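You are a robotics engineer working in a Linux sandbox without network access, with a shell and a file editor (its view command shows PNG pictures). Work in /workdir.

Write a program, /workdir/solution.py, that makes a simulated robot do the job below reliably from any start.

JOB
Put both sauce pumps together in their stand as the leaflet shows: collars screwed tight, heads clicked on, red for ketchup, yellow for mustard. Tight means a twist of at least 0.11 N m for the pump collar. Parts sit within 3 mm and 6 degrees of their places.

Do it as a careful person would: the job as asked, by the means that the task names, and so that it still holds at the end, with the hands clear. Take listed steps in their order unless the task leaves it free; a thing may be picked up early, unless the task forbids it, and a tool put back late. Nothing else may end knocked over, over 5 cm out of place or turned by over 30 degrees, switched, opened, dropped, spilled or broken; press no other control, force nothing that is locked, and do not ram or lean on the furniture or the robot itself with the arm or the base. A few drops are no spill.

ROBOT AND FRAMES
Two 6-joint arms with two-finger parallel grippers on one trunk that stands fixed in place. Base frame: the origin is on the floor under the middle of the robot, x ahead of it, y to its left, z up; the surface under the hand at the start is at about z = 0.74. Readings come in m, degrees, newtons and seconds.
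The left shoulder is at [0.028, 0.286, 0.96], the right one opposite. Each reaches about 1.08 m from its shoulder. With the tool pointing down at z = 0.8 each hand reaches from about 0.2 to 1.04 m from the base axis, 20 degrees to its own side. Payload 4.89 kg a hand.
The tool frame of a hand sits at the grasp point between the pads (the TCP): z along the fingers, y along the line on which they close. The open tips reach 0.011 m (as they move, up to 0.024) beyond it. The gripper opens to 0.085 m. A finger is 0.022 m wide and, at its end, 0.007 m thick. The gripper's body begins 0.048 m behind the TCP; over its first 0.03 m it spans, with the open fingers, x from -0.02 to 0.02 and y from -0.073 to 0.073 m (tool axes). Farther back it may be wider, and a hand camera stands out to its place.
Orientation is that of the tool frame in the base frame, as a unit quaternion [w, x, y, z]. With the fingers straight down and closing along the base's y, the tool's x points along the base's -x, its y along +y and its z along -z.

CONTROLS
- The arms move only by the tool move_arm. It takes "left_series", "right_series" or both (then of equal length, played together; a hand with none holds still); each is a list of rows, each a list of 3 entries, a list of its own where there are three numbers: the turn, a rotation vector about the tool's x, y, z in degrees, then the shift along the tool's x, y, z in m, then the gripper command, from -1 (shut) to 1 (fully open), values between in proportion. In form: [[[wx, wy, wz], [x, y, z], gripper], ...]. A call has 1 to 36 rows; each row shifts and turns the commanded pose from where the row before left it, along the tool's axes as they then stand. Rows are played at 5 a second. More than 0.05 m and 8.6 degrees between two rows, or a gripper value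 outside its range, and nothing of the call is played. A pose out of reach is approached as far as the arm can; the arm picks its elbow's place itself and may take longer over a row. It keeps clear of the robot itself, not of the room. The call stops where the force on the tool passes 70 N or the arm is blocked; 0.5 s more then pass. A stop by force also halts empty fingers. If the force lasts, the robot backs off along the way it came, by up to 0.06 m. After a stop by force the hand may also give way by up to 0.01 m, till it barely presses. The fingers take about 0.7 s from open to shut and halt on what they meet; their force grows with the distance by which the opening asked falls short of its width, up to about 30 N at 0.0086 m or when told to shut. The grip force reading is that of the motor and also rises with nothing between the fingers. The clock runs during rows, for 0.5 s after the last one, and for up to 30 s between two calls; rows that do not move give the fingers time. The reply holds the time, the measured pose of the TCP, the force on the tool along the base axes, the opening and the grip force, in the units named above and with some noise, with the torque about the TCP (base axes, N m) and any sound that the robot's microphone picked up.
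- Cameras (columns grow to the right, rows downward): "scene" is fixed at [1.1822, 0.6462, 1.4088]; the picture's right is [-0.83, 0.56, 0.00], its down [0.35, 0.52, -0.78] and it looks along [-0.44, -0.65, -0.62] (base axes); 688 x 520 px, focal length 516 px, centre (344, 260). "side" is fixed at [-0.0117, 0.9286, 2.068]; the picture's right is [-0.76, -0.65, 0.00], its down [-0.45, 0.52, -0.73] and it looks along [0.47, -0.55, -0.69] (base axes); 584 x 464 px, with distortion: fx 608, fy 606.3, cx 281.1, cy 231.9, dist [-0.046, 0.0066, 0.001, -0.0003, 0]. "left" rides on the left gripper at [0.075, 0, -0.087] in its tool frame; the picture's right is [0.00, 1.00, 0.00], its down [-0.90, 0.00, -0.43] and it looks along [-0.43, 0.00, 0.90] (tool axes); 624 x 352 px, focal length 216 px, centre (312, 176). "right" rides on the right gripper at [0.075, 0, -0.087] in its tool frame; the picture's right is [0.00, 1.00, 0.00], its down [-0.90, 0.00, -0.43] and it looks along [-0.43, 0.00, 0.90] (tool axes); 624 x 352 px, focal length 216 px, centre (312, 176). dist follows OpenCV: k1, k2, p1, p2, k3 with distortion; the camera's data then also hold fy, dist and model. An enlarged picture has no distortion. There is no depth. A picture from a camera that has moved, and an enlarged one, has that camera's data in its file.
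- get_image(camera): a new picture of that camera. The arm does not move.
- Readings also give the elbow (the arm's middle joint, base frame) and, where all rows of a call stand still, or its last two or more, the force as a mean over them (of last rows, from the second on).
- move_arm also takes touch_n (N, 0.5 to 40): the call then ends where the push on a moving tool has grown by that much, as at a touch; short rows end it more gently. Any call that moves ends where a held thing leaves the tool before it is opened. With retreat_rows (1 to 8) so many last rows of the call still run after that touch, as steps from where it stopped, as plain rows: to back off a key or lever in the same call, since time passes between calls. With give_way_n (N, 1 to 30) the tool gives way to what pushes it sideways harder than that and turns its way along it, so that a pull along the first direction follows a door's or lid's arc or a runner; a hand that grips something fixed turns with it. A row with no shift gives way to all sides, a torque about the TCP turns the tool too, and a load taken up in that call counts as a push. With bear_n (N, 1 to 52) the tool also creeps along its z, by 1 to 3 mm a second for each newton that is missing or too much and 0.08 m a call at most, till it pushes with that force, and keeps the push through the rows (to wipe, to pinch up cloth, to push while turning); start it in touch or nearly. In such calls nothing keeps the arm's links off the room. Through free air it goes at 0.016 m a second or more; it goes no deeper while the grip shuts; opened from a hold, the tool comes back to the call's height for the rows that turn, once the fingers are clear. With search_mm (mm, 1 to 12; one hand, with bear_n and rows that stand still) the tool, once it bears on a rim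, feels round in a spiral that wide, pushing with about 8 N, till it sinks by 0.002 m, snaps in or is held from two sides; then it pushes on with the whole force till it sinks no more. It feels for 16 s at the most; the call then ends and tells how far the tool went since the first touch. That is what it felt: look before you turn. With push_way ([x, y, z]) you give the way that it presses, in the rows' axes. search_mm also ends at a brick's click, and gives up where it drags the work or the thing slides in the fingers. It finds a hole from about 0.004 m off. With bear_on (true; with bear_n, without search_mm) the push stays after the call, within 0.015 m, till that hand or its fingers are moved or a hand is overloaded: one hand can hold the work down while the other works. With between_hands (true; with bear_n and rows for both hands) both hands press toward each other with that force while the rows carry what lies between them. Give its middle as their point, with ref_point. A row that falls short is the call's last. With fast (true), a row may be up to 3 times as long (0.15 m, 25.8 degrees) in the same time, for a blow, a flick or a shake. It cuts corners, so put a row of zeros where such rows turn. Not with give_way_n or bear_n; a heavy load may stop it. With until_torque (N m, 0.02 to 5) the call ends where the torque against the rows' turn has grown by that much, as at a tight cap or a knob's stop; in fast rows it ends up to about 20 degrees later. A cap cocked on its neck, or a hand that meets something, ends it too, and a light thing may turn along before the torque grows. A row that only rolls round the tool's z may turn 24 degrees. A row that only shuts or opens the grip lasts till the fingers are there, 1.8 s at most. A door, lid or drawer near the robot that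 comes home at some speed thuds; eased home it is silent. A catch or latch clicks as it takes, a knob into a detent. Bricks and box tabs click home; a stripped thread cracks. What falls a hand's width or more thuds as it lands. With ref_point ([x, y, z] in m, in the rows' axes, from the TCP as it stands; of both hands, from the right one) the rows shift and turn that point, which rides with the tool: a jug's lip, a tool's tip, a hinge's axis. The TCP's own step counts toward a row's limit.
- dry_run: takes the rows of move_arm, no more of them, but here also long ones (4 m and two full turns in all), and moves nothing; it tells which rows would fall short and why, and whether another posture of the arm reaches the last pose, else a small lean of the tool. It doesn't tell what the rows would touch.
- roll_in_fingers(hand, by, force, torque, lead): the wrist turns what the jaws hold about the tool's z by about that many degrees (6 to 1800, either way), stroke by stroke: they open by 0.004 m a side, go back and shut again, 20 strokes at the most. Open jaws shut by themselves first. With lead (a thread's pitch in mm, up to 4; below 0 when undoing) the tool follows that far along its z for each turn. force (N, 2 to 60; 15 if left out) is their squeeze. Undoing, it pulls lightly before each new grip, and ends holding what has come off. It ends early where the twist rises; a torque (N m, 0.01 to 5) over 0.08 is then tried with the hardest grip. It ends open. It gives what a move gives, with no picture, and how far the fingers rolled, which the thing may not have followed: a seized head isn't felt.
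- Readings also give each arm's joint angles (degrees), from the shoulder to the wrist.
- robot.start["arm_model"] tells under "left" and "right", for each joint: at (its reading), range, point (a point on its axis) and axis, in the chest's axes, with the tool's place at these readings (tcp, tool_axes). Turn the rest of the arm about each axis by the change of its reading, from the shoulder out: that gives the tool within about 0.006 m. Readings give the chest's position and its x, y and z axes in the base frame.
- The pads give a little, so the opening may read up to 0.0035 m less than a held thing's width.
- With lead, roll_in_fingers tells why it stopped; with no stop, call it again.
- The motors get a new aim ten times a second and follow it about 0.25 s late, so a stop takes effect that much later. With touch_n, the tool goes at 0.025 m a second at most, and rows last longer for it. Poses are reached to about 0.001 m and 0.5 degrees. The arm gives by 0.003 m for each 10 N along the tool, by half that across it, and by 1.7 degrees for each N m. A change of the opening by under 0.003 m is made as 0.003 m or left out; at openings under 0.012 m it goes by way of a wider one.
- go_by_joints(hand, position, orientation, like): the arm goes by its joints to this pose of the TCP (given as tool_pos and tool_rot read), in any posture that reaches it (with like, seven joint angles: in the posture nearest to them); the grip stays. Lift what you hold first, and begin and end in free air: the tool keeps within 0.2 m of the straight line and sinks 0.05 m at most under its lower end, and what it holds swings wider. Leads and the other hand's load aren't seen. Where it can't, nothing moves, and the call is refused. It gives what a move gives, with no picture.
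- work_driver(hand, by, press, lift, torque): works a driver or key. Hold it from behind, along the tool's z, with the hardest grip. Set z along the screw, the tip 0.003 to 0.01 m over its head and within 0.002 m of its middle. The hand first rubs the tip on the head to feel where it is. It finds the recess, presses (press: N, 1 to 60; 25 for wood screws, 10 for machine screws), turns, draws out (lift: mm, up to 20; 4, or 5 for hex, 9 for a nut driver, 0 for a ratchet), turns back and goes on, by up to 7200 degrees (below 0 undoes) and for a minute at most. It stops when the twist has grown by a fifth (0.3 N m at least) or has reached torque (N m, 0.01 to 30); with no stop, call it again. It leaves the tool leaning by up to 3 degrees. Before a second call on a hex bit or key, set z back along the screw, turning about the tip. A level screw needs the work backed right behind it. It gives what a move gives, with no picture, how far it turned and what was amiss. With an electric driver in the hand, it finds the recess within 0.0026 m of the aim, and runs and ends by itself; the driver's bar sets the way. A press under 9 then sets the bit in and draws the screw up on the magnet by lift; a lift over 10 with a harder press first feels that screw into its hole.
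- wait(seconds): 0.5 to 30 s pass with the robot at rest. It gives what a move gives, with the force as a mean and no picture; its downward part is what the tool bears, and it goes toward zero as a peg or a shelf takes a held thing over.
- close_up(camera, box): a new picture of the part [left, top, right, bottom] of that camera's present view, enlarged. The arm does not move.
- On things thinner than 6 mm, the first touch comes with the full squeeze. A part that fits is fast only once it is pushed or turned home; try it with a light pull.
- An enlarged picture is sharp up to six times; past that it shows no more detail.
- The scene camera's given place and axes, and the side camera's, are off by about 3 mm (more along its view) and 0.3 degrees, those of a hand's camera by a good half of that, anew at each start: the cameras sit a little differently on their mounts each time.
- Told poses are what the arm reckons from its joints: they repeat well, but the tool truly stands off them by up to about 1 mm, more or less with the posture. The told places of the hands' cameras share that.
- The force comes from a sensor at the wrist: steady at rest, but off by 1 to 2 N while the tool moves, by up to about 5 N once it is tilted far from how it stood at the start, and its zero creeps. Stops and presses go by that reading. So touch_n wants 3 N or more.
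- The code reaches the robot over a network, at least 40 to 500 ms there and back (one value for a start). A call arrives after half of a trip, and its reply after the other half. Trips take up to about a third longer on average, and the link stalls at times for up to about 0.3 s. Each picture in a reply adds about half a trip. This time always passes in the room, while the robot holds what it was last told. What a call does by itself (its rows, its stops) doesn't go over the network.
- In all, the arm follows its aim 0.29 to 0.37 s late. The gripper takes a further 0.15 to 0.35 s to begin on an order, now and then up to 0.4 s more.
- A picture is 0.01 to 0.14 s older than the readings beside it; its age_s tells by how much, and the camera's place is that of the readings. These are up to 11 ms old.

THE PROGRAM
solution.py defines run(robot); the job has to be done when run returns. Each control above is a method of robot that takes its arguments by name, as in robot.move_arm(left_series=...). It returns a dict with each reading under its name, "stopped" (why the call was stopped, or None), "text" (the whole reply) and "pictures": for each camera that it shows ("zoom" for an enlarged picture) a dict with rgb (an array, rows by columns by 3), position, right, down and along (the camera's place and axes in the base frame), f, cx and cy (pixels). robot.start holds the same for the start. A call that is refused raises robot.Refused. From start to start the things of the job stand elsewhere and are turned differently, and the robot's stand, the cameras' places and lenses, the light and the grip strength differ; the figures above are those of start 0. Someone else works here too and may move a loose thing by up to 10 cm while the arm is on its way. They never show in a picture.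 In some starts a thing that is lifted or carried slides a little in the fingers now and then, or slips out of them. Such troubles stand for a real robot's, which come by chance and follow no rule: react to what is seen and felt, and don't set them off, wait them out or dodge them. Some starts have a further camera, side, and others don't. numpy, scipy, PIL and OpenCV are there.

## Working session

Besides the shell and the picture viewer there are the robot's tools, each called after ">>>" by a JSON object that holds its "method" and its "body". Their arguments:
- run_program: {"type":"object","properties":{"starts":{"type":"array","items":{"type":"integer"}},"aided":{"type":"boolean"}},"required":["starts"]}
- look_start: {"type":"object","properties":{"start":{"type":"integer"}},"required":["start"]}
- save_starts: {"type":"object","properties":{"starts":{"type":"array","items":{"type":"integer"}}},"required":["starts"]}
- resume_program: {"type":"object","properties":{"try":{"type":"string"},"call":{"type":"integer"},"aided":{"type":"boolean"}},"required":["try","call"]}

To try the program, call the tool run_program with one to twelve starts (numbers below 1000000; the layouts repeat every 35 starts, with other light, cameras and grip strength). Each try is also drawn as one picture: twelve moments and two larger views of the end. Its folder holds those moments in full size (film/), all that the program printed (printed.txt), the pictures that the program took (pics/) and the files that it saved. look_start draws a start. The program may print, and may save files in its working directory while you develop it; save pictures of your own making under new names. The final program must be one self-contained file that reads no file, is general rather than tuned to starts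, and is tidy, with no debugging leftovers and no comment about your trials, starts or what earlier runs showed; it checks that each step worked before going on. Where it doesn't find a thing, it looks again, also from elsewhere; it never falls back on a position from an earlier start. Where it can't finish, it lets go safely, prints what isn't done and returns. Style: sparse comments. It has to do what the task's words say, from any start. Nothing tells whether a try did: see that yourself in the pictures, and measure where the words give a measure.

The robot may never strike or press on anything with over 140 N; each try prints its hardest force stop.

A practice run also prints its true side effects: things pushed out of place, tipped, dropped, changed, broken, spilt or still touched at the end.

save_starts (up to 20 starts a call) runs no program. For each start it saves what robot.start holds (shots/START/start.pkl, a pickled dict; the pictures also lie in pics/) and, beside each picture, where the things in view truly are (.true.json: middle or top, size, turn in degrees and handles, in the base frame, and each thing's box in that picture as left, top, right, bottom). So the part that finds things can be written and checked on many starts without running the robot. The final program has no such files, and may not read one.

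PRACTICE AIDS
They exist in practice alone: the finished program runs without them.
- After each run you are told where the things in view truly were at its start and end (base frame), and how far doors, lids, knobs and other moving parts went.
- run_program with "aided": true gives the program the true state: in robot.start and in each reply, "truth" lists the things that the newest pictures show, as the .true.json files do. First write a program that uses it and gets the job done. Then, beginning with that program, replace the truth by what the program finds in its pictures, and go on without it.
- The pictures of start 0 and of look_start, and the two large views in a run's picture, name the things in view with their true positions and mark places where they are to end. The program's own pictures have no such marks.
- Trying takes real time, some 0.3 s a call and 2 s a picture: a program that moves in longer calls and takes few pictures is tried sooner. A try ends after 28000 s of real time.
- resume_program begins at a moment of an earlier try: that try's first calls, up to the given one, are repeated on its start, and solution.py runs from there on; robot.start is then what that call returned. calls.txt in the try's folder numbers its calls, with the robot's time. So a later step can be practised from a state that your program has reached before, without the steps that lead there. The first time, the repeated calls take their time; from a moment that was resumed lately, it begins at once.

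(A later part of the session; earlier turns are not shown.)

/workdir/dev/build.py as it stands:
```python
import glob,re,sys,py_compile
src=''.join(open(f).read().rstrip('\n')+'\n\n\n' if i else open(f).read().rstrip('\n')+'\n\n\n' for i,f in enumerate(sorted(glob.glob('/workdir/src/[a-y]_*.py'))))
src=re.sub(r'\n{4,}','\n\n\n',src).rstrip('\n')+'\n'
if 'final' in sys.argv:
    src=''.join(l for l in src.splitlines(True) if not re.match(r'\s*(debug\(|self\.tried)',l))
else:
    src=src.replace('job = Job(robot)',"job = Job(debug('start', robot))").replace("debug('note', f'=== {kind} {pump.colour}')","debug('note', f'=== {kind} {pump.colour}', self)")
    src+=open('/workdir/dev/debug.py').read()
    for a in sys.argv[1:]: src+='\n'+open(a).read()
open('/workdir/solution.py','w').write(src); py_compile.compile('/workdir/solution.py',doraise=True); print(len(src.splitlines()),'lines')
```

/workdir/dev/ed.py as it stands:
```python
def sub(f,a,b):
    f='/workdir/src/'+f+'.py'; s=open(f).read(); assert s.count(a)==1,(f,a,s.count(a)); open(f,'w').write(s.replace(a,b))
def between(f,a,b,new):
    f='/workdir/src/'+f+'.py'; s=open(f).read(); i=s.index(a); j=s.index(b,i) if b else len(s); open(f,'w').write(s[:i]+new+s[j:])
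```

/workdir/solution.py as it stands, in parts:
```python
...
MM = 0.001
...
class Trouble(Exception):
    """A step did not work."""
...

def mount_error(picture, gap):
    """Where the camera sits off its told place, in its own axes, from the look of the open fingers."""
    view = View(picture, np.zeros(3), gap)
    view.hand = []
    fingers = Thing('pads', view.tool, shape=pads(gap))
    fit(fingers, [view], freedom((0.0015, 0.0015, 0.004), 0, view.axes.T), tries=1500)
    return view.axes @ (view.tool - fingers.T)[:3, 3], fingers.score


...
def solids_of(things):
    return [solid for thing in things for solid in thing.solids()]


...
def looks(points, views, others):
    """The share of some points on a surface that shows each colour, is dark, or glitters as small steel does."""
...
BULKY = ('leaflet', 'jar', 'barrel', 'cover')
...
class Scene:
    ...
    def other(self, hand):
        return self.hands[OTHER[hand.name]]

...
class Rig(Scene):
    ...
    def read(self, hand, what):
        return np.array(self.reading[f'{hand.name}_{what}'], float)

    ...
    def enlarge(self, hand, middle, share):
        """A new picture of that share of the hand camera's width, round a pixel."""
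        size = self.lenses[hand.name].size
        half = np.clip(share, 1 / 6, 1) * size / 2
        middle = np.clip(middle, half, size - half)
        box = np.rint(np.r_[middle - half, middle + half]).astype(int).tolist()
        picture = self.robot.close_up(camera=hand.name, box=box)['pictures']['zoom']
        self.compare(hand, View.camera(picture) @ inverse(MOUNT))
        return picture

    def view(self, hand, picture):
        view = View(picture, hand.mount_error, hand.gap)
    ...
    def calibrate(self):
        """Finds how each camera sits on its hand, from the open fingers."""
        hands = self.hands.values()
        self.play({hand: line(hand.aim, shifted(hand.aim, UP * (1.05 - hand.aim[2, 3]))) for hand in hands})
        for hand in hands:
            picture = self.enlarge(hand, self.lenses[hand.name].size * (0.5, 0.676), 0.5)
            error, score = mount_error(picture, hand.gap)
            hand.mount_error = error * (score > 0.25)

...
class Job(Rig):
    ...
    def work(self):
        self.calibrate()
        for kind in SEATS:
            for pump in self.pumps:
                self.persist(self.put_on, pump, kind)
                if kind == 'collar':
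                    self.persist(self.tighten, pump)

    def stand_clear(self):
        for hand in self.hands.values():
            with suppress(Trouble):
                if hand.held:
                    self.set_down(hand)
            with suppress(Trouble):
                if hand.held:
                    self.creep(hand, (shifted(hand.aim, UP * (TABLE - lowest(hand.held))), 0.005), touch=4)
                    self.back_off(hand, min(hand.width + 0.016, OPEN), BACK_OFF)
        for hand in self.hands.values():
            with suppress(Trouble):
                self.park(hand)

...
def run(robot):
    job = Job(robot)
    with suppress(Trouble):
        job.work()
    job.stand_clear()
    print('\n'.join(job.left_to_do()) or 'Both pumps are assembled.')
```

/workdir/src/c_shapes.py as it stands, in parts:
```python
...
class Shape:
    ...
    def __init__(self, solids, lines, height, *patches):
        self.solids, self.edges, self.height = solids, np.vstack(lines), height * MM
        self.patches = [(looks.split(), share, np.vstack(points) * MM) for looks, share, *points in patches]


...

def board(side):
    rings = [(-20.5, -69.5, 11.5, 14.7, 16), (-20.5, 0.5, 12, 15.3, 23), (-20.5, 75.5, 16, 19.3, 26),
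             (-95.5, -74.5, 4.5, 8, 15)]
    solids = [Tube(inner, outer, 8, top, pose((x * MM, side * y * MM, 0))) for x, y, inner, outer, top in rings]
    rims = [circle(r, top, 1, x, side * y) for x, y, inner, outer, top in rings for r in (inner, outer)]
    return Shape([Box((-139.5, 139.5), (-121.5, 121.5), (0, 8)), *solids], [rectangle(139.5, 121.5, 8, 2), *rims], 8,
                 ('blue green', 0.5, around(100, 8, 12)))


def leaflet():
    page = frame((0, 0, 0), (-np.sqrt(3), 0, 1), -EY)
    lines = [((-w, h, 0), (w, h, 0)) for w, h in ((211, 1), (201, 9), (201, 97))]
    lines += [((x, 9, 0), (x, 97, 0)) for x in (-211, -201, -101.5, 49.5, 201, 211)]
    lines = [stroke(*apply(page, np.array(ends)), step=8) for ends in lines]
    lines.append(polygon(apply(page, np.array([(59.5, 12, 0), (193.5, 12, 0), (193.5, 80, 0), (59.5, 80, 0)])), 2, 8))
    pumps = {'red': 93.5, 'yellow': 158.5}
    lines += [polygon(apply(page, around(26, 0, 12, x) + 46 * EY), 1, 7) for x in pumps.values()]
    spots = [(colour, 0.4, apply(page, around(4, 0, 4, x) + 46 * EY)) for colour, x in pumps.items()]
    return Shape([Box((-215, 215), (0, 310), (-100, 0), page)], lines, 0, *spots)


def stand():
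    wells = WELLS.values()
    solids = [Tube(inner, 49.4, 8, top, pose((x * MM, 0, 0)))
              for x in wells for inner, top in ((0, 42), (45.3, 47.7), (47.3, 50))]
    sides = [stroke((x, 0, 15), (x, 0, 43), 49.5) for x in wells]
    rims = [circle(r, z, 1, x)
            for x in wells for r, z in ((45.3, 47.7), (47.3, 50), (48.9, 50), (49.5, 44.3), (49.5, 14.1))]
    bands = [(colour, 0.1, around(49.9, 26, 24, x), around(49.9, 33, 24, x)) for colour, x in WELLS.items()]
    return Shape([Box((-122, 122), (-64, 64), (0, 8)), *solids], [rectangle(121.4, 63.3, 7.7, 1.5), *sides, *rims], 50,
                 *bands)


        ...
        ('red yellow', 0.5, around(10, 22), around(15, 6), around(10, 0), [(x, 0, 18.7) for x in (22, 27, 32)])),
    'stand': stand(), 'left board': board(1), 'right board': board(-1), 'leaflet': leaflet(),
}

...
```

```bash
sub('f_plan', """    _, seat, _, ledge = SEATS[kind]
    return np.maximum((ledge + 1.5 - seat) * MM - finger_low(G, width), 0)
""", """    return np.maximum((SEATS[kind].ledge + 1.5 - SEATS[kind].height) * MM - finger_low(G, width), 0)
""")
# ---- rig
sub('g_rig', """        turn = Rotation.from_rotvec(hand.bias[3:], degrees=True) * Rotation.from_quat(np.roll(self.read(hand, 'tool_rot'), -1))
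""", """        told = Rotation.from_quat(np.roll(self.read(hand, 'tool_rot'), -1))
        turn = Rotation.from_rotvec(hand.bias[3:], degrees=True) * told
""")
sub('g_rig', """                hand.aim = shifted(hand.aim @ pose(turn=turn_between(hand.aim, now) * share), (now - hand.aim)[:3, 3] * share)
""", """                turn, shift = turn_between(hand.aim, now), (now - hand.aim)[:3, 3]
                hand.aim = shifted(hand.aim @ pose(turn=turn * share), shift * share)
""")
sub('g_rig', """                moved += [hand] * any(not close(hand.aim, T, 1e-6, 1e-4) for T in poses)
""", """                if not all(close(hand.aim, T, 1e-6, 1e-4) for T in poses):
                    moved.append(hand)
""")
sub('g_rig', """        self.play({hand: line(hand.aim, shifted(hand.aim, UP * (1.05 - hand.aim[2, 3]))) for hand in self.hands.values()})
        for hand in self.hands.values():
""", """        hands = self.hands.values()
        self.play({hand: line(hand.aim, shifted(hand.aim, UP * (1.05 - hand.aim[2, 3]))) for hand in hands})
        for hand in hands:
""")
sub('g_rig', '''"""Pictures of the table from above, reaching so much farther toward its edges; both arms sweep toward the left."""''',
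    '''"""Pictures of the table from above, reaching outward by so much; both arms sweep toward the left."""''')
# ---- job
sub('h_job', """LANDMARKS = {'jar': 'stand', 'cover': 'jar', 'barrel': 'cover', 'ball': 'barrel', 'spring': 'barrel', 'plunger': 'barrel',
             'collar': 'barrel', 'head': 'cover'}
TWO_FACED = ('cover', 'collar', 'head')
""", """LANDMARKS = {**{kind: seat.base for kind, seat in SEATS.items()}, 'head': 'cover'}
TWO_FACED = ('cover', 'collar', 'head')
SUNKEN = ('ball', 'spring')
""")
sub('h_job', """        known = [thing for thing in self.loose(*SEARCH_ORDER) if sure(thing) and search.confirms(thing, self.others(thing))]
""", """        known = [thing for thing in filter(sure, self.loose(*SEARCH_ORDER))
                 if search.confirms(thing, self.others(thing))]
""")
sub('h_job', """            return not any(kind == thing.kind and np.linalg.norm(thing.middle - place) < 0.008 for kind, place in self.mistaken)
""", """            places = [place for kind, place in self.mistaken if kind == thing.kind]
            return all(np.linalg.norm(thing.middle - place) >= 0.008 for place in places)
""")
sub('h_job', """        return min(parts, key=lambda part: sum(sign * np.linalg.norm(part.middle - place) for place, sign in heads) - 10 * pump.bears(part))
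""", """
        def remoteness(part):
            return sum(sign * np.linalg.norm(part.middle - place) for place, sign in heads) - 10 * pump.bears(part)

        return min(parts, key=remoteness)
""")
sub('h_job', """[view], spread, others, trial.axis[2] < 0.7)""", """[view], spread, others, not trial.upright)""")
sub('h_job', """        if score < 0.19 or trial.colour != part.colour:""", """        if score < 0.19 or part.kind == 'head' and trial.colour != part.colour:""")
sub('h_job', """            if grasp is None or grasp.hand is hand and close(hand.aim, grasp.hover, 0.012 * looks_taken, 10 * looks_taken):
                return grasp
""", """            if grasp is None:
                return None
            if grasp.hand is hand and close(hand.aim, grasp.hover, 0.012 * looks_taken, 10 * looks_taken):
                return grasp
""")
sub('h_job', """        self.creep(hand, (way.hover, 1), (shifted(way.final, UP * 0.006), 0.004), (shifted(way.final, -UP * 0.002), 0.001), touch=4)
""", """        above, below = shifted(way.final, UP * 0.006), shifted(way.final, -UP * 0.002)
        self.creep(hand, (way.hover, 1), (above, 0.004), (below, 0.001), touch=4)
""")
sub('h_job', """            if grasp:
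                return self.set_down(self.pick(thing, grasp))
""", """            if grasp:
                self.set_down(self.pick(thing, grasp))
                break
""")
sub('h_job', """kind == 'spring' and part.axis[2] < 0.7:""", """kind == 'spring' and not part.upright:""")
sub('h_job', """kind not in LYING and part.axis[2] < 0.7:""", """kind not in LYING and not part.upright:""")
sub('h_job', '''"""Brings the other camera to where it sees the mouth from the side, across this hand's view from T and out of its way."""''',
    '''"""Brings the other camera to where it sees the mouth across this hand's view from T, and out of its way."""''')
sub('h_job', """        mine = fit(Thing(landmark.kind, landmark.T), [own], freedom((0.002, 0.002, 0.001 * level), (0, 0, turn)), others, 600)
""", """        spread = freedom((0.002, 0.002, 0.001 if level else 0), (0, 0, turn))
        mine = fit(Thing(landmark.kind, landmark.T), [own], spread, others, 600)
""")
between('h_job', "        for thing in pump.built() + [part] * (", "    def measure(", """        for thing in pump.built() if part is hand.held else [*pump.built(), part]:
            thing.T = shifted(thing.T, shift)
        landmark.T = place
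        if part.kind in ('collar', 'head'):
            self.find_stem(pump.parts['plunger'], [own, side])
        return [own, side]

    def find_stem(self, plunger, views):
        \"\"\"The plunger may lean on its spring.\"\"\"
        others = self.others(plunger)
        near, far = (fit(Thing('plunger', plunger.T), views, freedom((reach, reach, 0), (1, 1, 0)), others, 800)
                     for reach in (0.001, 0.003))
        trial = far if far.score > near.score + 0.05 else near
        debug('fit', self, 'stem', views, trial, plunger.T, others)
        if trial.score > 0.3 and trial.seen > 0.05:
            plunger.T = trial.T

""")
between('h_job', "    def seated(", "    def in_bore(", '''    def seated(self, hand, pump, part):
        """Looks whether a part sits at its place. One that is not seen near it is forgotten."""
        if part.kind in SUNKEN:
            part.T = seat = pump.seat(part.kind)
            seen = self.in_bore(pump, part)
        else:
            views = self.observe(hand, pump, part)
            seat = pump.seat(part.kind)
            on_rim = pump.mouth(part.kind) @ inverse(seat) @ part.T
            seen = self.measure(part, views, shifted(seat, UP * 0.008), on_rim)
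        if not seen:
            self.things.remove(part)
            return False
        off = (part.T - seat)[:3, 3]
        debug('note', f'seated: off {off * 1000} tilt {angle(part.axis, UP):.1f} yaw {wrap(bearing(part.T[:3, 0]) - bearing(seat[:3, 0])):.1f}')
        proud = off[2] > (0.0045 if part.kind == 'collar' else 0.0025)
        askew = angle(part.axis, UP) > 4.5 or part.kind == 'head' and angle(part.T[:3, 0], seat[:3, 0]) > 3.5
        if proud or askew or np.linalg.norm(off) > 0.006:
            return False
        part.T = frame((*part.T[:2, 3], seat[2, 3]), part.axis if part.kind == 'plunger' else UP, part.T[:3, 0])
        return True

''')
sub('h_job', '''"""Looks down the barrel: its foot is black until the ball lies there, and so is its ledge until the spring stands on it."""''',
    '''"""Looks down the barrel: its foot is black without the ball, and so is its ledge without the spring."""''')
between('h_job', "        def brightness(r, z", "    # ------------------------------------------------------------ putting on", '''        def brightness(r, z, x=0, y=0):
            ring = apply(trial.T, (around(r, z, 40) + (x, y, 0)) * MM)
            return np.percentile(sample(grey, view.project(ring)[0][None]), 70)

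        debug('note', f'bore {part.kind} {(brightness(4, 20) if part.kind == "ball" else min(brightness(10, 23, x, y) for x in steps for y in steps)) / brightness(11, 55):.2f}')
        if part.kind == 'ball':
            return brightness(4, 20) > 0.5 * brightness(11, 55)
        return min(brightness(10, 23, x, y) for x in steps for y in steps) > 0.33 * brightness(11, 55)

    def landed(self, pump, kind):
        """Looks on the pump for a part that is nowhere on the table, and returns it if it sits right there."""
        part, hand = Thing(kind, pump.seat(kind), pump.colour), self.nearest_hand(at(pump.seat(kind)))
        self.things.append(part)
        if kind not in SUNKEN:
            self.go(hand, self.viewpoint(hand, at(pump.mouth(kind)) + around(0.012, 0.01), 0.2, (55, 70)))
            self.post_watcher(hand, pump, kind, hand.aim)
        return part if self.seated(hand, pump, part) else None

''')
sub('h_job', """            swung = [turned(part.T, at(hand.aim, z=0.012), hand.aim[:3, 1] * turn) for turn in (-18, 18) if part.kind != 'ball']
""", """            swung = [turned(part.T, at(hand.aim, z=0.012), hand.aim[:3, 1] * turn)
                     for turn in (-18, 18) if part.kind != 'ball']
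""")
sub('h_job', """            press = poses[np.argmin(strain(hand.name, poses, shifted(poses, UP * BACK_OFF)) + travel(hand.name, hand.aim, poses))]
""", """            costs = strain(hand.name, poses, shifted(poses, UP * BACK_OFF)) + travel(hand.name, hand.aim, poses)
            press = poses[np.argmin(costs)]
""")
sub('h_job', """        hand, part = next((hand for hand in self.hands.values() if hand.held), None), None
        if hand is None and len(self.loose(kind)) < sum(kind not in other.parts for other in self.pumps):
            part = not any(map(pump.bears, self.loose(kind))) and self.landed(pump, kind)
""", """        hand, part = next((hand for hand in self.hands.values() if hand.held), None), None
        one_short = len(self.loose(kind)) < sum(kind not in other.parts for other in self.pumps)
        if hand is None and one_short and not any(map(pump.bears, self.loose(kind))):
            part = self.landed(pump, kind)
""")
sub('h_job', """        trials = [fit(Thing(thing.kind, shifted(thing.T, start)), [view], spread, self.others(thing), 600) for start in starts]
        trial = max(trials, key=lambda trial: trial.score)
        debug('fit', self, 'offset', [view], trial, thing.T, self.others(thing))
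""", """        others = self.others(thing)
        trials = [fit(Thing(thing.kind, shifted(thing.T, start)), [view], spread, others, 600) for start in starts]
        trial = max(trials, key=lambda trial: trial.score)
        debug('fit', self, 'offset', [view], trial, thing.T, others)
""")
sub('h_job', """            return (self.read(turner, 'ft_torque') - np.cross(TURN_PIVOT * turner.aim[:3, 2], self.read(turner, 'force')))[2]
""", """            lever = TURN_PIVOT * turner.aim[:3, 2]
            return (self.read(turner, 'ft_torque') - np.cross(lever, self.read(turner, 'force')))[2]
""")
sub('h_job', """                rows = [turned_on(turner.aim, turn) for turn in np.linspace(0, span - used, int((span - used) / 8) + 2)[1:]]
                bites = 0 if self.play({turner: rows}, until_torque=0.08) else 5
""", """                turns = np.linspace(0, span - used, int((span - used) / 8) + 2)[1:]
                if not self.play({turner: [turned_on(turner.aim, turn) for turn in turns]}, until_torque=0.08):
                    bites = 5
""")
sub('h_job', "self.clamp(turner, 0.039)", "self.clamp(turner, TURN_WIDTH)")
sub('h_job', "self.clamp(holder, 0.044)", "self.clamp(holder, HOLD_WIDTH)")
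sub('h_job', """        first, span = shifted(stroke[0], (at(collar.T) + off - at(stroke[0], z=TURN_PIVOT)) * (1, 1, 0)), STROKE_STEP * (len(stroke) - 1)
""", """        first = shifted(stroke[0], (at(collar.T) + off - at(stroke[0], z=TURN_PIVOT)) * (1, 1, 0))
        span = STROKE_STEP * (len(stroke) - 1)
""")
sub('h_job', """            off, gap = self.side_look(holder, pump)
        pump.tight = pump.tight and""", """            _, gap = self.side_look(holder, pump)
        pump.tight = pump.tight and""")
sub('h_job', """            steps = [f'put on the {kind}' for kind in SEATS if kind not in pump.parts] + ['tighten the collar'] * (not pump.tight)
""", """            steps = [f'put on the {kind}' for kind in SEATS if kind not in pump.parts]
            if not pump.tight:
                steps.append('tighten the collar')
""")
EOF
python3 /tmp/tidy1.py && python3 dev/build.py final && awk 'length>120 {print FNR": "$0}' solution.py; grep -n "debug\|tried" solution.py; cat dev/debug.py | head -120
```

```text
2050 lines
1268:         shade = solids_of([thing for thing in self.things if thing.kind in BULKY and thing is not self.other(hand).held])


import os, pickle, time, traceback
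np.set_printoptions(precision=1, suppress=True, linewidth=200, sign=' ')
_D = {'n': 0, 'truth': [], 'log': open('log.txt', 'w'), 'pics': 0, 't0': time.process_time()}
_N = {'sauce jar': 'jar', 'steel jar cover': 'cover', 'pump barrel': 'barrel', 'valve ball': 'ball', 'pump spring': 'spring', 'pump plunger': 'plunger',
      'pump collar': 'collar', 'red pump head': 'head', 'yellow pump head': 'head', 'sauce pump stand': 'stand'}


def _log(*a):
    print(*a, file=_D['log'], flush=True)


def _err(thing):
    c = thing.middle if thing.kind != 'head' else at(thing.T, 0.0155, 0, 0.011)
    tr = [t for t in _D['truth'] if _N.get(t['name']) == thing.kind]
    if not tr:
        return ''
    t = min(tr, key=lambda t: np.linalg.norm(c - t['centre']))
    return f" TRUE err {(c - t['centre']) * 1000} tilt {t['tilt']}"


def _overlay(view, things, others):
    im = np.ascontiguousarray(view.rgb.astype(np.uint8))
    for t in things:
        for u, v in contour(t, view, others)[1]:
            cv2.circle(im, (int(round(u)), int(round(v))), 1, (255, 0, 255), -1)
    return im


def _save(name, im):
    os.makedirs('ov', exist_ok=True)
    _D['n'] += 1
    cv2.imwrite(f"ov/{_D['n']:03d}_{name}.jpg", im[..., ::-1], [cv2.IMWRITE_JPEG_QUALITY, 88])
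    return _D['n']


def debug(what, *a):
    if what == 'start':
        robot = a[0]
        class Spy:
            Refused = robot.Refused
            start = robot.start
            def __getattr__(self, name):
                def call(**k):
                    r = getattr(robot, name)(**k)
                    _D['calls'] = _D.get('calls', 0) + 1
                    if r.get('truth'):
                        _D['truth'] = r['truth'] + [t for t in _D['truth'] if name == 'close_up' and _D.get('last') == 'close_up' and not any(
                            o['name'] == t['name'] and np.linalg.norm(np.subtract(o['centre'], t['centre'])) < 0.004 for o in r['truth'])]
                    _D['last'] = name
                    return r
                return call
        return Spy()
    if what == 'note':
        _log(' ', a[0])
        if a[0].startswith('==='):
            _log(f"   call {_D.get('calls')} cpu {time.process_time() - _D['t0']:.0f}")
            if len(a) > 1:
                job = a[1]
                os.makedirs('state', exist_ok=True)
                pickle.dump({'things': [(t.kind, t.T, t.colour, t.score) for t in job.things],
                             'pumps': [{k: job.things.index(p) for k, p in q.parts.items()} for q in job.pumps],
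                             'hands': {n: {k: v for k, v in vars(h).items() if k != 'held'} for n, h in job.hands.items()}}, open(f"state/{_D.get('calls')}.pkl", 'wb'))
    elif what == 'play':
        job, paths, options, r = a
        job.reading = r
        extra = [l for l in r['text'].split('\n') if l and not l.startswith(('left_', 'right_', 'chest', 'time_s', 'left joints', 'right joints', 'stopped'))]
        if r['stopped'] or extra or any(not close(job.tool(h), P[-1], 0.0025, 1.5) and len(P) <= 36 for h, P in paths.items()):
            h = next(iter(paths))
            _log(f"    [{_D.get('calls')} t{r['time_s']}] {h.name} at {job.tool(h)[:3, 3] * 1000} F {job.read(h, 'force')} gap {job.read(h, 'finger_gap') * 1000:.1f} {options} {(r['stopped'] or '')[:70]} {extra}")
    elif what == 'view':
        a[2].call = _D.get('calls')
        a[2].name = a[1].name
    elif what == 'fit':
        job, tag, views, thing, before, others, *score = a
        n = _save(f'{tag}_{thing.kind}', np.hstack([_overlay(v, [thing], others) for v in views]))
        os.makedirs('fits', exist_ok=True)
        pickle.dump({'tag': tag, 'kind': thing.kind, 'T': thing.T, 'before': before, 'things': [(t.kind, t.T, t.colour) for t in job.things], 'truth': _D['truth'],
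                     'views': [(v.call, v.name, v.eye, job.hands[v.name].gap, job.hands[v.name].mount_error) for v in views]}, open(f'fits/{n:03d}.pkl', 'wb'))
        old = Thing(thing.kind, before)
        _log(f"    #{n} {tag} {thing.kind} s{thing.score:.2f} seen {thing.seen:.2f}" + (f' judged {score[0]:.2f}' if score else '') +
             f" moved {(thing.middle - old.middle) * 1000} {angle(thing.axis, old.axis):.1f}d tilt {angle(thing.axis, UP):.1f}" + _err(thing))
    elif what == 'survey':
        job, views = a
        ims = [cv2.resize(_overlay(v, job.things, job.others()), None, fx=0.6, fy=0.6, interpolation=cv2.INTER_AREA) for v in views]
        n = _save('survey', np.vstack([np.hstack(ims[i:i + 4]) for i in range(0, len(ims), 4)]))
        _log(f'  #{n} survey ' + '; '.join(f'{t.kind[:6]} {t.score:.2f}' + (f' t{angle(t.axis, UP):.0f}' if t.axis[2] < 0.998 else '') for t in job.things))
    elif what == 'grasp':
        job, part, g = a
        G = inverse(part.T) @ g.T
        _log(f"    grasp {g.hand.name} {part.kind} at {part.middle * 1000} tilt {angle(part.axis, UP):.0f} lean {angle(g.T[:3, 2], -UP):.0f}/{angle(G[:3, 2], -UP):.0f} low {finger_low(G, g.width) * 1000:.1f} open {g.opening * 1000:.0f}")
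    elif what == 'trouble':
        _log(f"  TROUBLE [{_D.get('calls')} t{a[0].reading['time_s']}] {type(a[1]).__name__}: {a[1]}")
```

```bash
cd /workdir; cat > /tmp/tidy2.py <<'EOF'
exec(open('/workdir/dev/ed.py').read())
sub('f_plan', """        shade = solids_of([thing for thing in self.things if thing.kind in BULKY and thing is not self.other(hand).held])
""", """        shade = solids_of(thing for thing in self.things if thing.kind in BULKY and thing is not self.other(hand).held)
""")
sub('g_rig', """        picture = self.robot.close_up(camera=hand.name, box=box)['pictures']['zoom']
""", """        try:
            picture = self.robot.close_up(camera=hand.name, box=box)['pictures']['zoom']
        except self.robot.Refused as refusal:
            raise Trouble(f'a picture was refused: {refusal}')
""")
sub('h_job', """    with suppress(Trouble):
        job.work()
    job.stand_clear()
""", """    try:
        job.work()
    except Exception as error:
        print(f'Stopped: {error}.')
    job.stand_clear()
""")
EOF
python3 /tmp/tidy2.py && python3 dev/build.py final && awk 'length>120 {print FNR": "$0}' solution.py
cat > /tmp/lint.py <<'EOF'
import ast,sys,builtins
src=open('/workdir/solution.py').read(); t=ast.parse(src)
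names=[n for n in ast.walk(t) if isinstance(n,ast.Name)]
attrs={n.attr for n in ast.walk(t) if isinstance(n,ast.Attribute) and isinstance(n.ctx,ast.Load)}
loads={n.id for n in names if isinstance(n.ctx,ast.Load)}
for n in t.body:
    if isinstance(n,(ast.FunctionDef,ast.ClassDef)) and n.name not in loads: print('unused top',n.name)
    if isinstance(n,ast.Assign):
        for m in ast.walk(n):
            if isinstance(m,ast.Name) and isinstance(m.ctx,ast.Store) and m.id not in loads: print('unused const',m.id)
    if isinstance(n,(ast.Import,ast.ImportFrom)):
        for a in n.names:
            if (a.asname or a.name) not in loads: print('unused import',a.name)
    if isinstance(n,ast.ClassDef):
        for f in n.body:
            if isinstance(f,ast.FunctionDef) and f.name not in attrs and not f.name.startswith('__'): print('unused method',n.name,f.name)
for a in {n.attr for n in ast.walk(t) if isinstance(n,ast.Attribute) and isinstance(n.ctx,ast.Store)}-attrs: print('unused attr',a)
top={n.name for n in t.body if isinstance(n,(ast.FunctionDef,ast.ClassDef))}
for f in ast.walk(t):
    if isinstance(f,ast.FunctionDef):
        st={m.id for m in ast.walk(f) if isinstance(m,ast.Name) and isinstance(m.ctx,ast.Store)}|{a.arg for a in f.args.args}
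        ld={m.id for m in ast.walk(f) if isinstance(m,ast.Name) and isinstance(m.ctx,ast.Load)}
        for v in st-ld-{'_','self'}: print('unused local',f.name,v)
        for v in st&top: print('shadows',f.name,v)
defined=top|set(dir(builtins))|{m.id for m in names if isinstance(m.ctx,ast.Store)}|{a.arg for a in ast.walk(t) if isinstance(a,ast.arg)}|{(a.asname or a.name) for n in t.body if isinstance(n,(ast.Import,ast.ImportFrom)) for a in n.names}|{f.name for f in ast.walk(t) if isinstance(f,ast.FunctionDef)}|{h.name for h in ast.walk(t) if isinstance(h,ast.ExceptHandler)}
print('undefined',loads-defined)
EOF
python3 /tmp/lint.py
python3 - <<'EOF'
import sys,re,glob,numpy as np
src=''.join(open(f).read()+'\n' for f in sorted(glob.glob('/workdir/bak/src_036/[a-y]_*.py')))
old={}; exec(src,old); new={}; exec(open('/workdir/solution.py').read(),new)
for k,s in old['SHAPES'].items():
    n=new['SHAPES'][k]
    ok=np.allclose(s.edges,n.edges) and all(np.allclose(a.T,b.T) and a.reach==b.reach for a,b in zip(s.solids,n.solids)) and len(s.solids)==len(n.solids) and all(a[:2]==b[:2] and np.allclose(a[2],b[2]) for a,b in zip(s.patches,n.patches)) and s.height==n.height
    print(k,ok,end='; ')
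for k in old['ZONES']:
    for d in (True,False):
        a,b=old['grips_for'](k,d),new['grips_for'](k,d)
        assert len(a)==len(b) and all(np.allclose(x[0],y[0]) and np.allclose(x[1:],y[1:]) for x,y in zip(a,b)),(k,d)
print(np.allclose(old['BALL_RADII'],new['BALL_RADII']), old['LANDMARKS']==new['LANDMARKS'], {k:tuple(v) for k,v in new['SEATS'].items()}==old['SEATS'])
EOF
```

```text
2055 lines
unused top run
shadows __init__ looks
shadows __init__ mount_error
shadows guesses board
shadows set_stand stand
shadows screw_down stroke
shadows tighten stroke
undefined set()
jar True; cover True; barrel True; ball True; spring True; plunger True; collar True; head True; stand True; left board True; right board True; leaflet True; True True True
```

```bash
cd /workdir; cat > /tmp/tidy3.py <<'EOF'
import re
exec(open('/workdir/dev/ed.py').read())
f='/workdir/src/c_shapes.py'; s=open(f).read()
s=re.sub(r'\bstroke\(','streak(',s)
s=s.replace('def board(','def board_shape(').replace('def leaflet(','def leaflet_shape(').replace('def stand(','def stand_shape(')
s=s.replace("    'stand': stand(), 'left board': board(1), 'right board': board(-1), 'leaflet': leaflet(),\n","    'stand': stand_shape(), 'left board': board_shape(1), 'right board': board_shape(-1), 'leaflet': leaflet_shape(),\n")
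s=s.replace("[(looks.split(), share, np.vstack(points) * MM) for looks, share, *points in patches]","[(names.split(), share, np.vstack(points) * MM) for names, share, *points in patches]")
s=s.replace('streak(','segment(')
open(f,'w').write(s)
sub('d_see','def mount_error(','def find_mount_error(')
sub('g_rig','error, score = mount_error(','error, score = find_mount_error(')
EOF
python3 /tmp/tidy3.py && python3 dev/build.py final && awk 'length>120 {print FNR": "$0}' solution.py; python3 /tmp/lint.py; python3 -c "import solution"; grep -n "#" solution.py | cut -c1-150; cp -r src bak/src_037
```

```text
2055 lines
unused top run
undefined set()
27:# ---------------------------------------------------------------- poses
114:# ---------------------------------------------------------------- the arms
119:# How far the hand can swing before it meets the forearm, by the angle of the first wrist joint.
172:# ---------------------------------------------------------------- shapes (given in mm)
229:# An edge sample is a row: point, tangent, radius, weight. With a radius it stands for the outline of a
230:# round body about that point, which depends on where the camera is.
431:# ---------------------------------------------------------------- seeing
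600:# ---------------------------------------------------------------- finding things on the table
821:# ---------------------------------------------------------------- keeping clear
824:FLOOR_CREDIT = 0.005    # the fingers may come this much nearer to a floor than to other things
915:# ---------------------------------------------------------------- grasps and seats
917:# Where a part may be gripped: its width there, that stretch of its axis, the lowest that a finger may reach, the leans
918:# of the tool, the step round the axis, and the grip's place off the axis, along and across the way the fingers close.
933:# In the leaflet's order: what a part goes onto, its height there, the height of the mouth that it enters,
934:# and the height that the fingers must stay above.
947:# Poses between the arms in which a part may be handed over.
950:# The holding hand takes the cover's boss and the barrel's hexagon together: its lean, the height over the cover's foot
951:# at which it points, how far short of that it stays, and a cost.
954:# The turning hand swings about a point between its pads that lies on the pump's axis.
1333:# ---------------------------------------------------------------- the robot
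1506:# ---------------------------------------------------------------- the job
1542:    # ------------------------------------------------------------ looking round
1603:            # The hollow side has fainter edges, so it gets a handicap.
1622:    # ------------------------------------------------------------ picking up
1721:    # ------------------------------------------------------------ measuring at the pump
1827:    # ------------------------------------------------------------ putting on
1856:        # A collar that has met the thread must not be lifted again: the barrel would come with it.
1913:    # ------------------------------------------------------------ the collar
2003:    # ------------------------------------------------------------ the whole
```

>>> {"method": "run_program", "body": {"starts": [66,67], "aided": false}}

```text
start 66: the program ran to its end; ended at 807 s after 373 calls; force stops 0; side effects: none; picture: runs/037_start66/film.png
truly, at the start (base frame, m): sauce pump stand middle [0.765, 0.01, 0.765], turned -94.0 degrees; sauce jar middle [0.944, 0.403, 0.79], turned 67.0 degrees; steel jar cover middle [0.88, 0.225, 0.759], turned -90.0 degrees; pump barrel middle [0.612, 0.326, 0.758], turned -143.0 degrees; valve ball middle [0.811, 0.23, 0.756], turned -174.0 degrees; pump spring middle [0.736, 0.318, 0.773], turned -176.0 degrees; pump plunger middle [0.807, 0.35, 0.787], turned 13.0 degrees; sauce jar middle [0.926, -0.408, 0.79], turned 3.0 degrees; steel jar cover middle [0.846, -0.196, 0.759], turned 1.0 degrees; pump barrel middle [0.695, -0.158, 0.801], turned -118.0 degrees; valve ball middle [0.791, -0.31, 0.756], turned -71.0 degrees; pump spring middle [0.667, -0.418, 0.765], turned 73.0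 degrees; pump plunger middle [0.73, -0.387, 0.787], turned -3.0 degrees; pump collar middle [0.65, 0.163, 0.753], turned -51.0 degrees; red pump head middle [0.647, 0.362, 0.759], turned -77.0 degrees; pump collar middle [0.701, -0.271, 0.756], turned -90.0 degrees
truly, at the end (base frame, m): sauce pump stand middle [0.765, 0.01, 0.765], turned -94.0 degrees; sauce jar middle [0.77, 0.071, 0.79], turned 16.0 degrees; steel jar cover middle [0.77, 0.071, 0.838], turned -137.0 degrees; pump barrel middle [0.77, 0.07, 0.817], turned 90.0 degrees; valve ball middle [0.77, 0.07, 0.777], turned 131.0 degrees; pump spring middle [0.77, 0.07, 0.812], turned 152.0 degrees; pump plunger middle [0.771, 0.071, 0.876], turned -44.0 degrees; sauce jar middle [0.762, -0.05, 0.79], turned 107.0 degrees; steel jar cover middle [0.761, -0.049, 0.838], turned -44.0 degrees; pump barrel middle [0.761, -0.049, 0.817], turned -137.0 degrees; valve ball middle [0.761, -0.049, 0.777], turned -140.0 degrees; pump spring middle [0.761, -0.049, 0.812], turned 97.0 degrees; pump plunger middle [0.761, -0.048, 0.876], turned -5.0 degrees; pump collar middle [0.77, 0.07, 0.867], turned -134.0 degrees; red pump head middle [0.755, 0.072, 0.916], turned -93.0 degrees; pump collar middle [0.761, -0.049, 0.867], turned -173.0 degrees
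Both pumps are assembled.

start 67: the program ran to its end; ended at 1000 s after 392 calls; force stops 0; side effects: none; picture: runs/037_start67/film.png
truly, at the start (base frame, m): sauce pump stand middle [0.761, 0.001, 0.765], turned -96.0 degrees; sauce jar middle [0.965, 0.374, 0.79], turned -46.0 degrees; steel jar cover middle [0.93, 0.225, 0.759], turned -90.0 degrees; pump barrel middle [0.652, 0.34, 0.758], turned 159.0 degrees; valve ball middle [0.784, 0.171, 0.756], turned -144.0 degrees; pump spring middle [0.837, 0.242, 0.773], turned -100.0 degrees; pump plunger middle [0.853, 0.193, 0.787], turned -82.0 degrees; sauce jar middle [0.981, -0.365, 0.79], turned -130.0 degrees; steel jar cover middle [0.93, -0.225, 0.759], turned -90.0 degrees; pump barrel middle [0.761, -0.461, 0.758], turned 105.0 degrees; valve ball middle [0.783, -0.397, 0.756], turned 134.0 degrees; pump spring middle [0.708, -0.197, 0.773], turned 42.0 degrees; pump plunger middle [0.853, -0.165, 0.787], turned -85.0 degrees; pump collar middle [0.735, 0.235, 0.756], turned 104.0 degrees; red pump head middle [0.684, 0.393, 0.753], turned -126.0 degrees; pump collar middle [0.779, -0.224, 0.756], turned -96.0 degrees
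truly, at the end (base frame, m): sauce pump stand middle [0.761, 0.001, 0.765], turned -96.0 degrees; sauce jar middle [0.767, 0.062, 0.79], turned -122.0 degrees; steel jar cover middle [0.767, 0.063, 0.838], turned -122.0 degrees; pump barrel middle [0.767, 0.063, 0.817], turned -123.0 degrees; valve ball middle [0.767, 0.064, 0.777], turned 177.0 degrees; pump spring middle [0.767, 0.063, 0.812], turned -90.0 degrees; pump plunger middle [0.767, 0.063, 0.876], turned -99.0 degrees; sauce jar middle [0.755, -0.06, 0.79], turned -25.0 degrees; steel jar cover middle [0.756, -0.061, 0.838], turned -120.0 degrees; pump barrel middle [0.756, -0.061, 0.817], turned -172.0 degrees; valve ball middle [0.756, -0.061, 0.777], turned 177.0 degrees; pump spring middle [0.756, -0.061, 0.812], turned 60.0 degrees; pump plunger middle [0.757, -0.061, 0.876], turned -102.0 degrees; pump collar middle [0.767, 0.063, 0.867], turned 23.0 degrees; red pump head middle [0.751, 0.063, 0.915], turned -95.0 degrees; pump collar middle [0.756, -0.061, 0.867], turned -65.0 degrees
Mishap: the collar could not be taken.
Both pumps are assembled.
```

View /workdir/runs/037_start66/film.png

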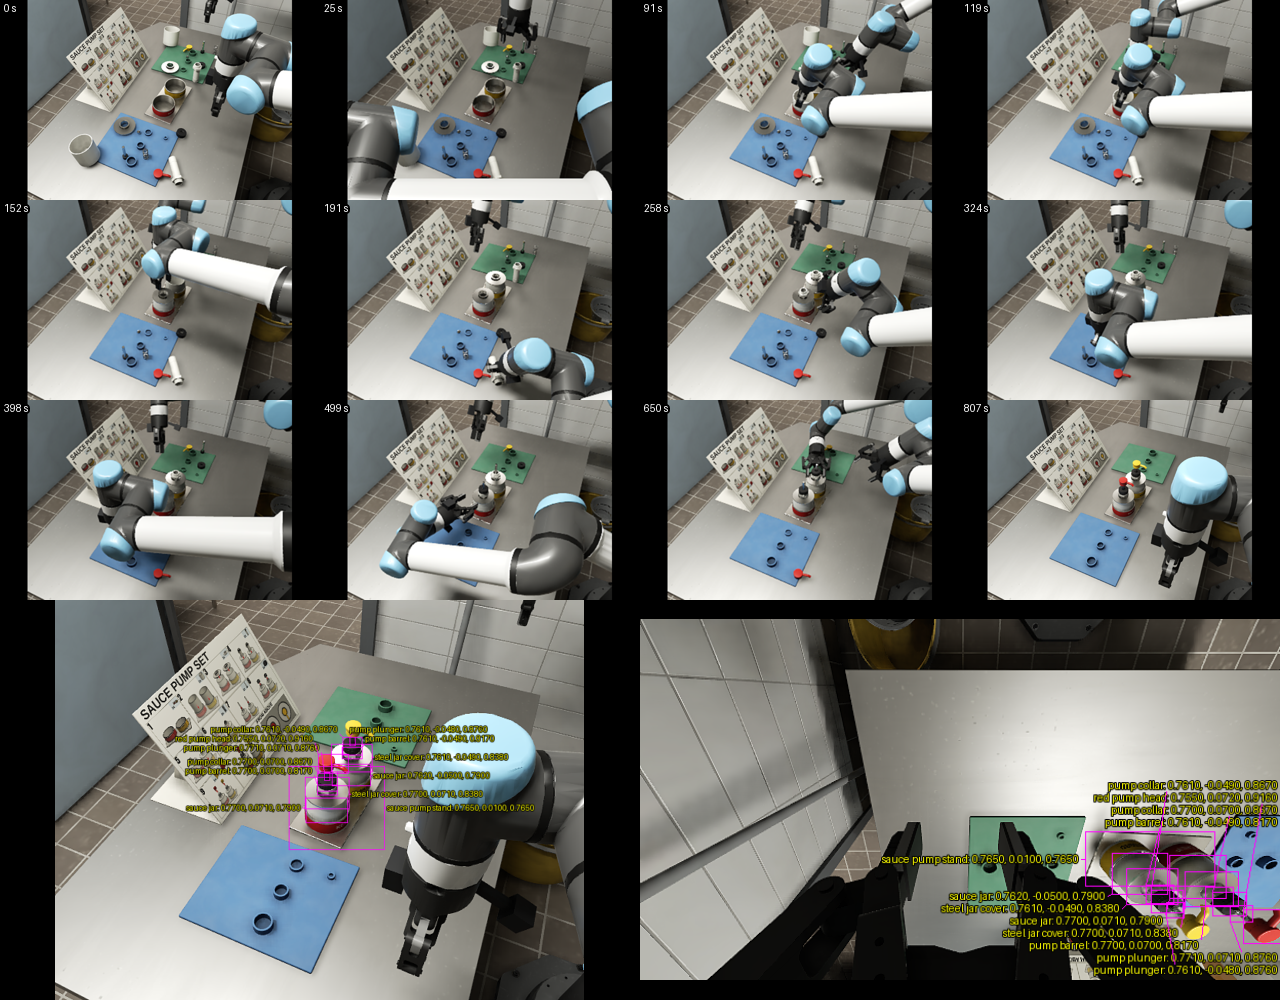

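```bash
cd /workdir; ls runs/037_start66 runs/037_start66/film; tail -5 runs/037_start66/calls.txt | cut -c1-300; grep -c . runs/037_start66/calls.txt; grep -i "snap\|click\|crack" runs/037_start66/calls.txt | cut -c1-200 | head; ls runs/037_start66/pics | tail -4; df -h /workdir | tail -1; du -sh runs/037_start66
```

```text
runs/037_start66:
calls.txt
film
film.png
pics
printed.txt
solution.py

runs/037_start66/film:
00_0s.png
01_25s.png
02_91s.png
03_119s.png
04_152s.png
05_191s.png
06_258s.png
07_324s.png
08_398s.png
09_499s.png
10_650s.png
11_807s.png
369 800.3 s move_arm
370 800.4 s close_up
371 800.5 s close_up
372 804.0 s move_arm
373 807.3 s move_arm
373
416_zoom.json
416_zoom.png
417_zoom.json
417_zoom.png
/dev/vda        252G  5.4G   76G   7% /
38M	runs/037_start66
```

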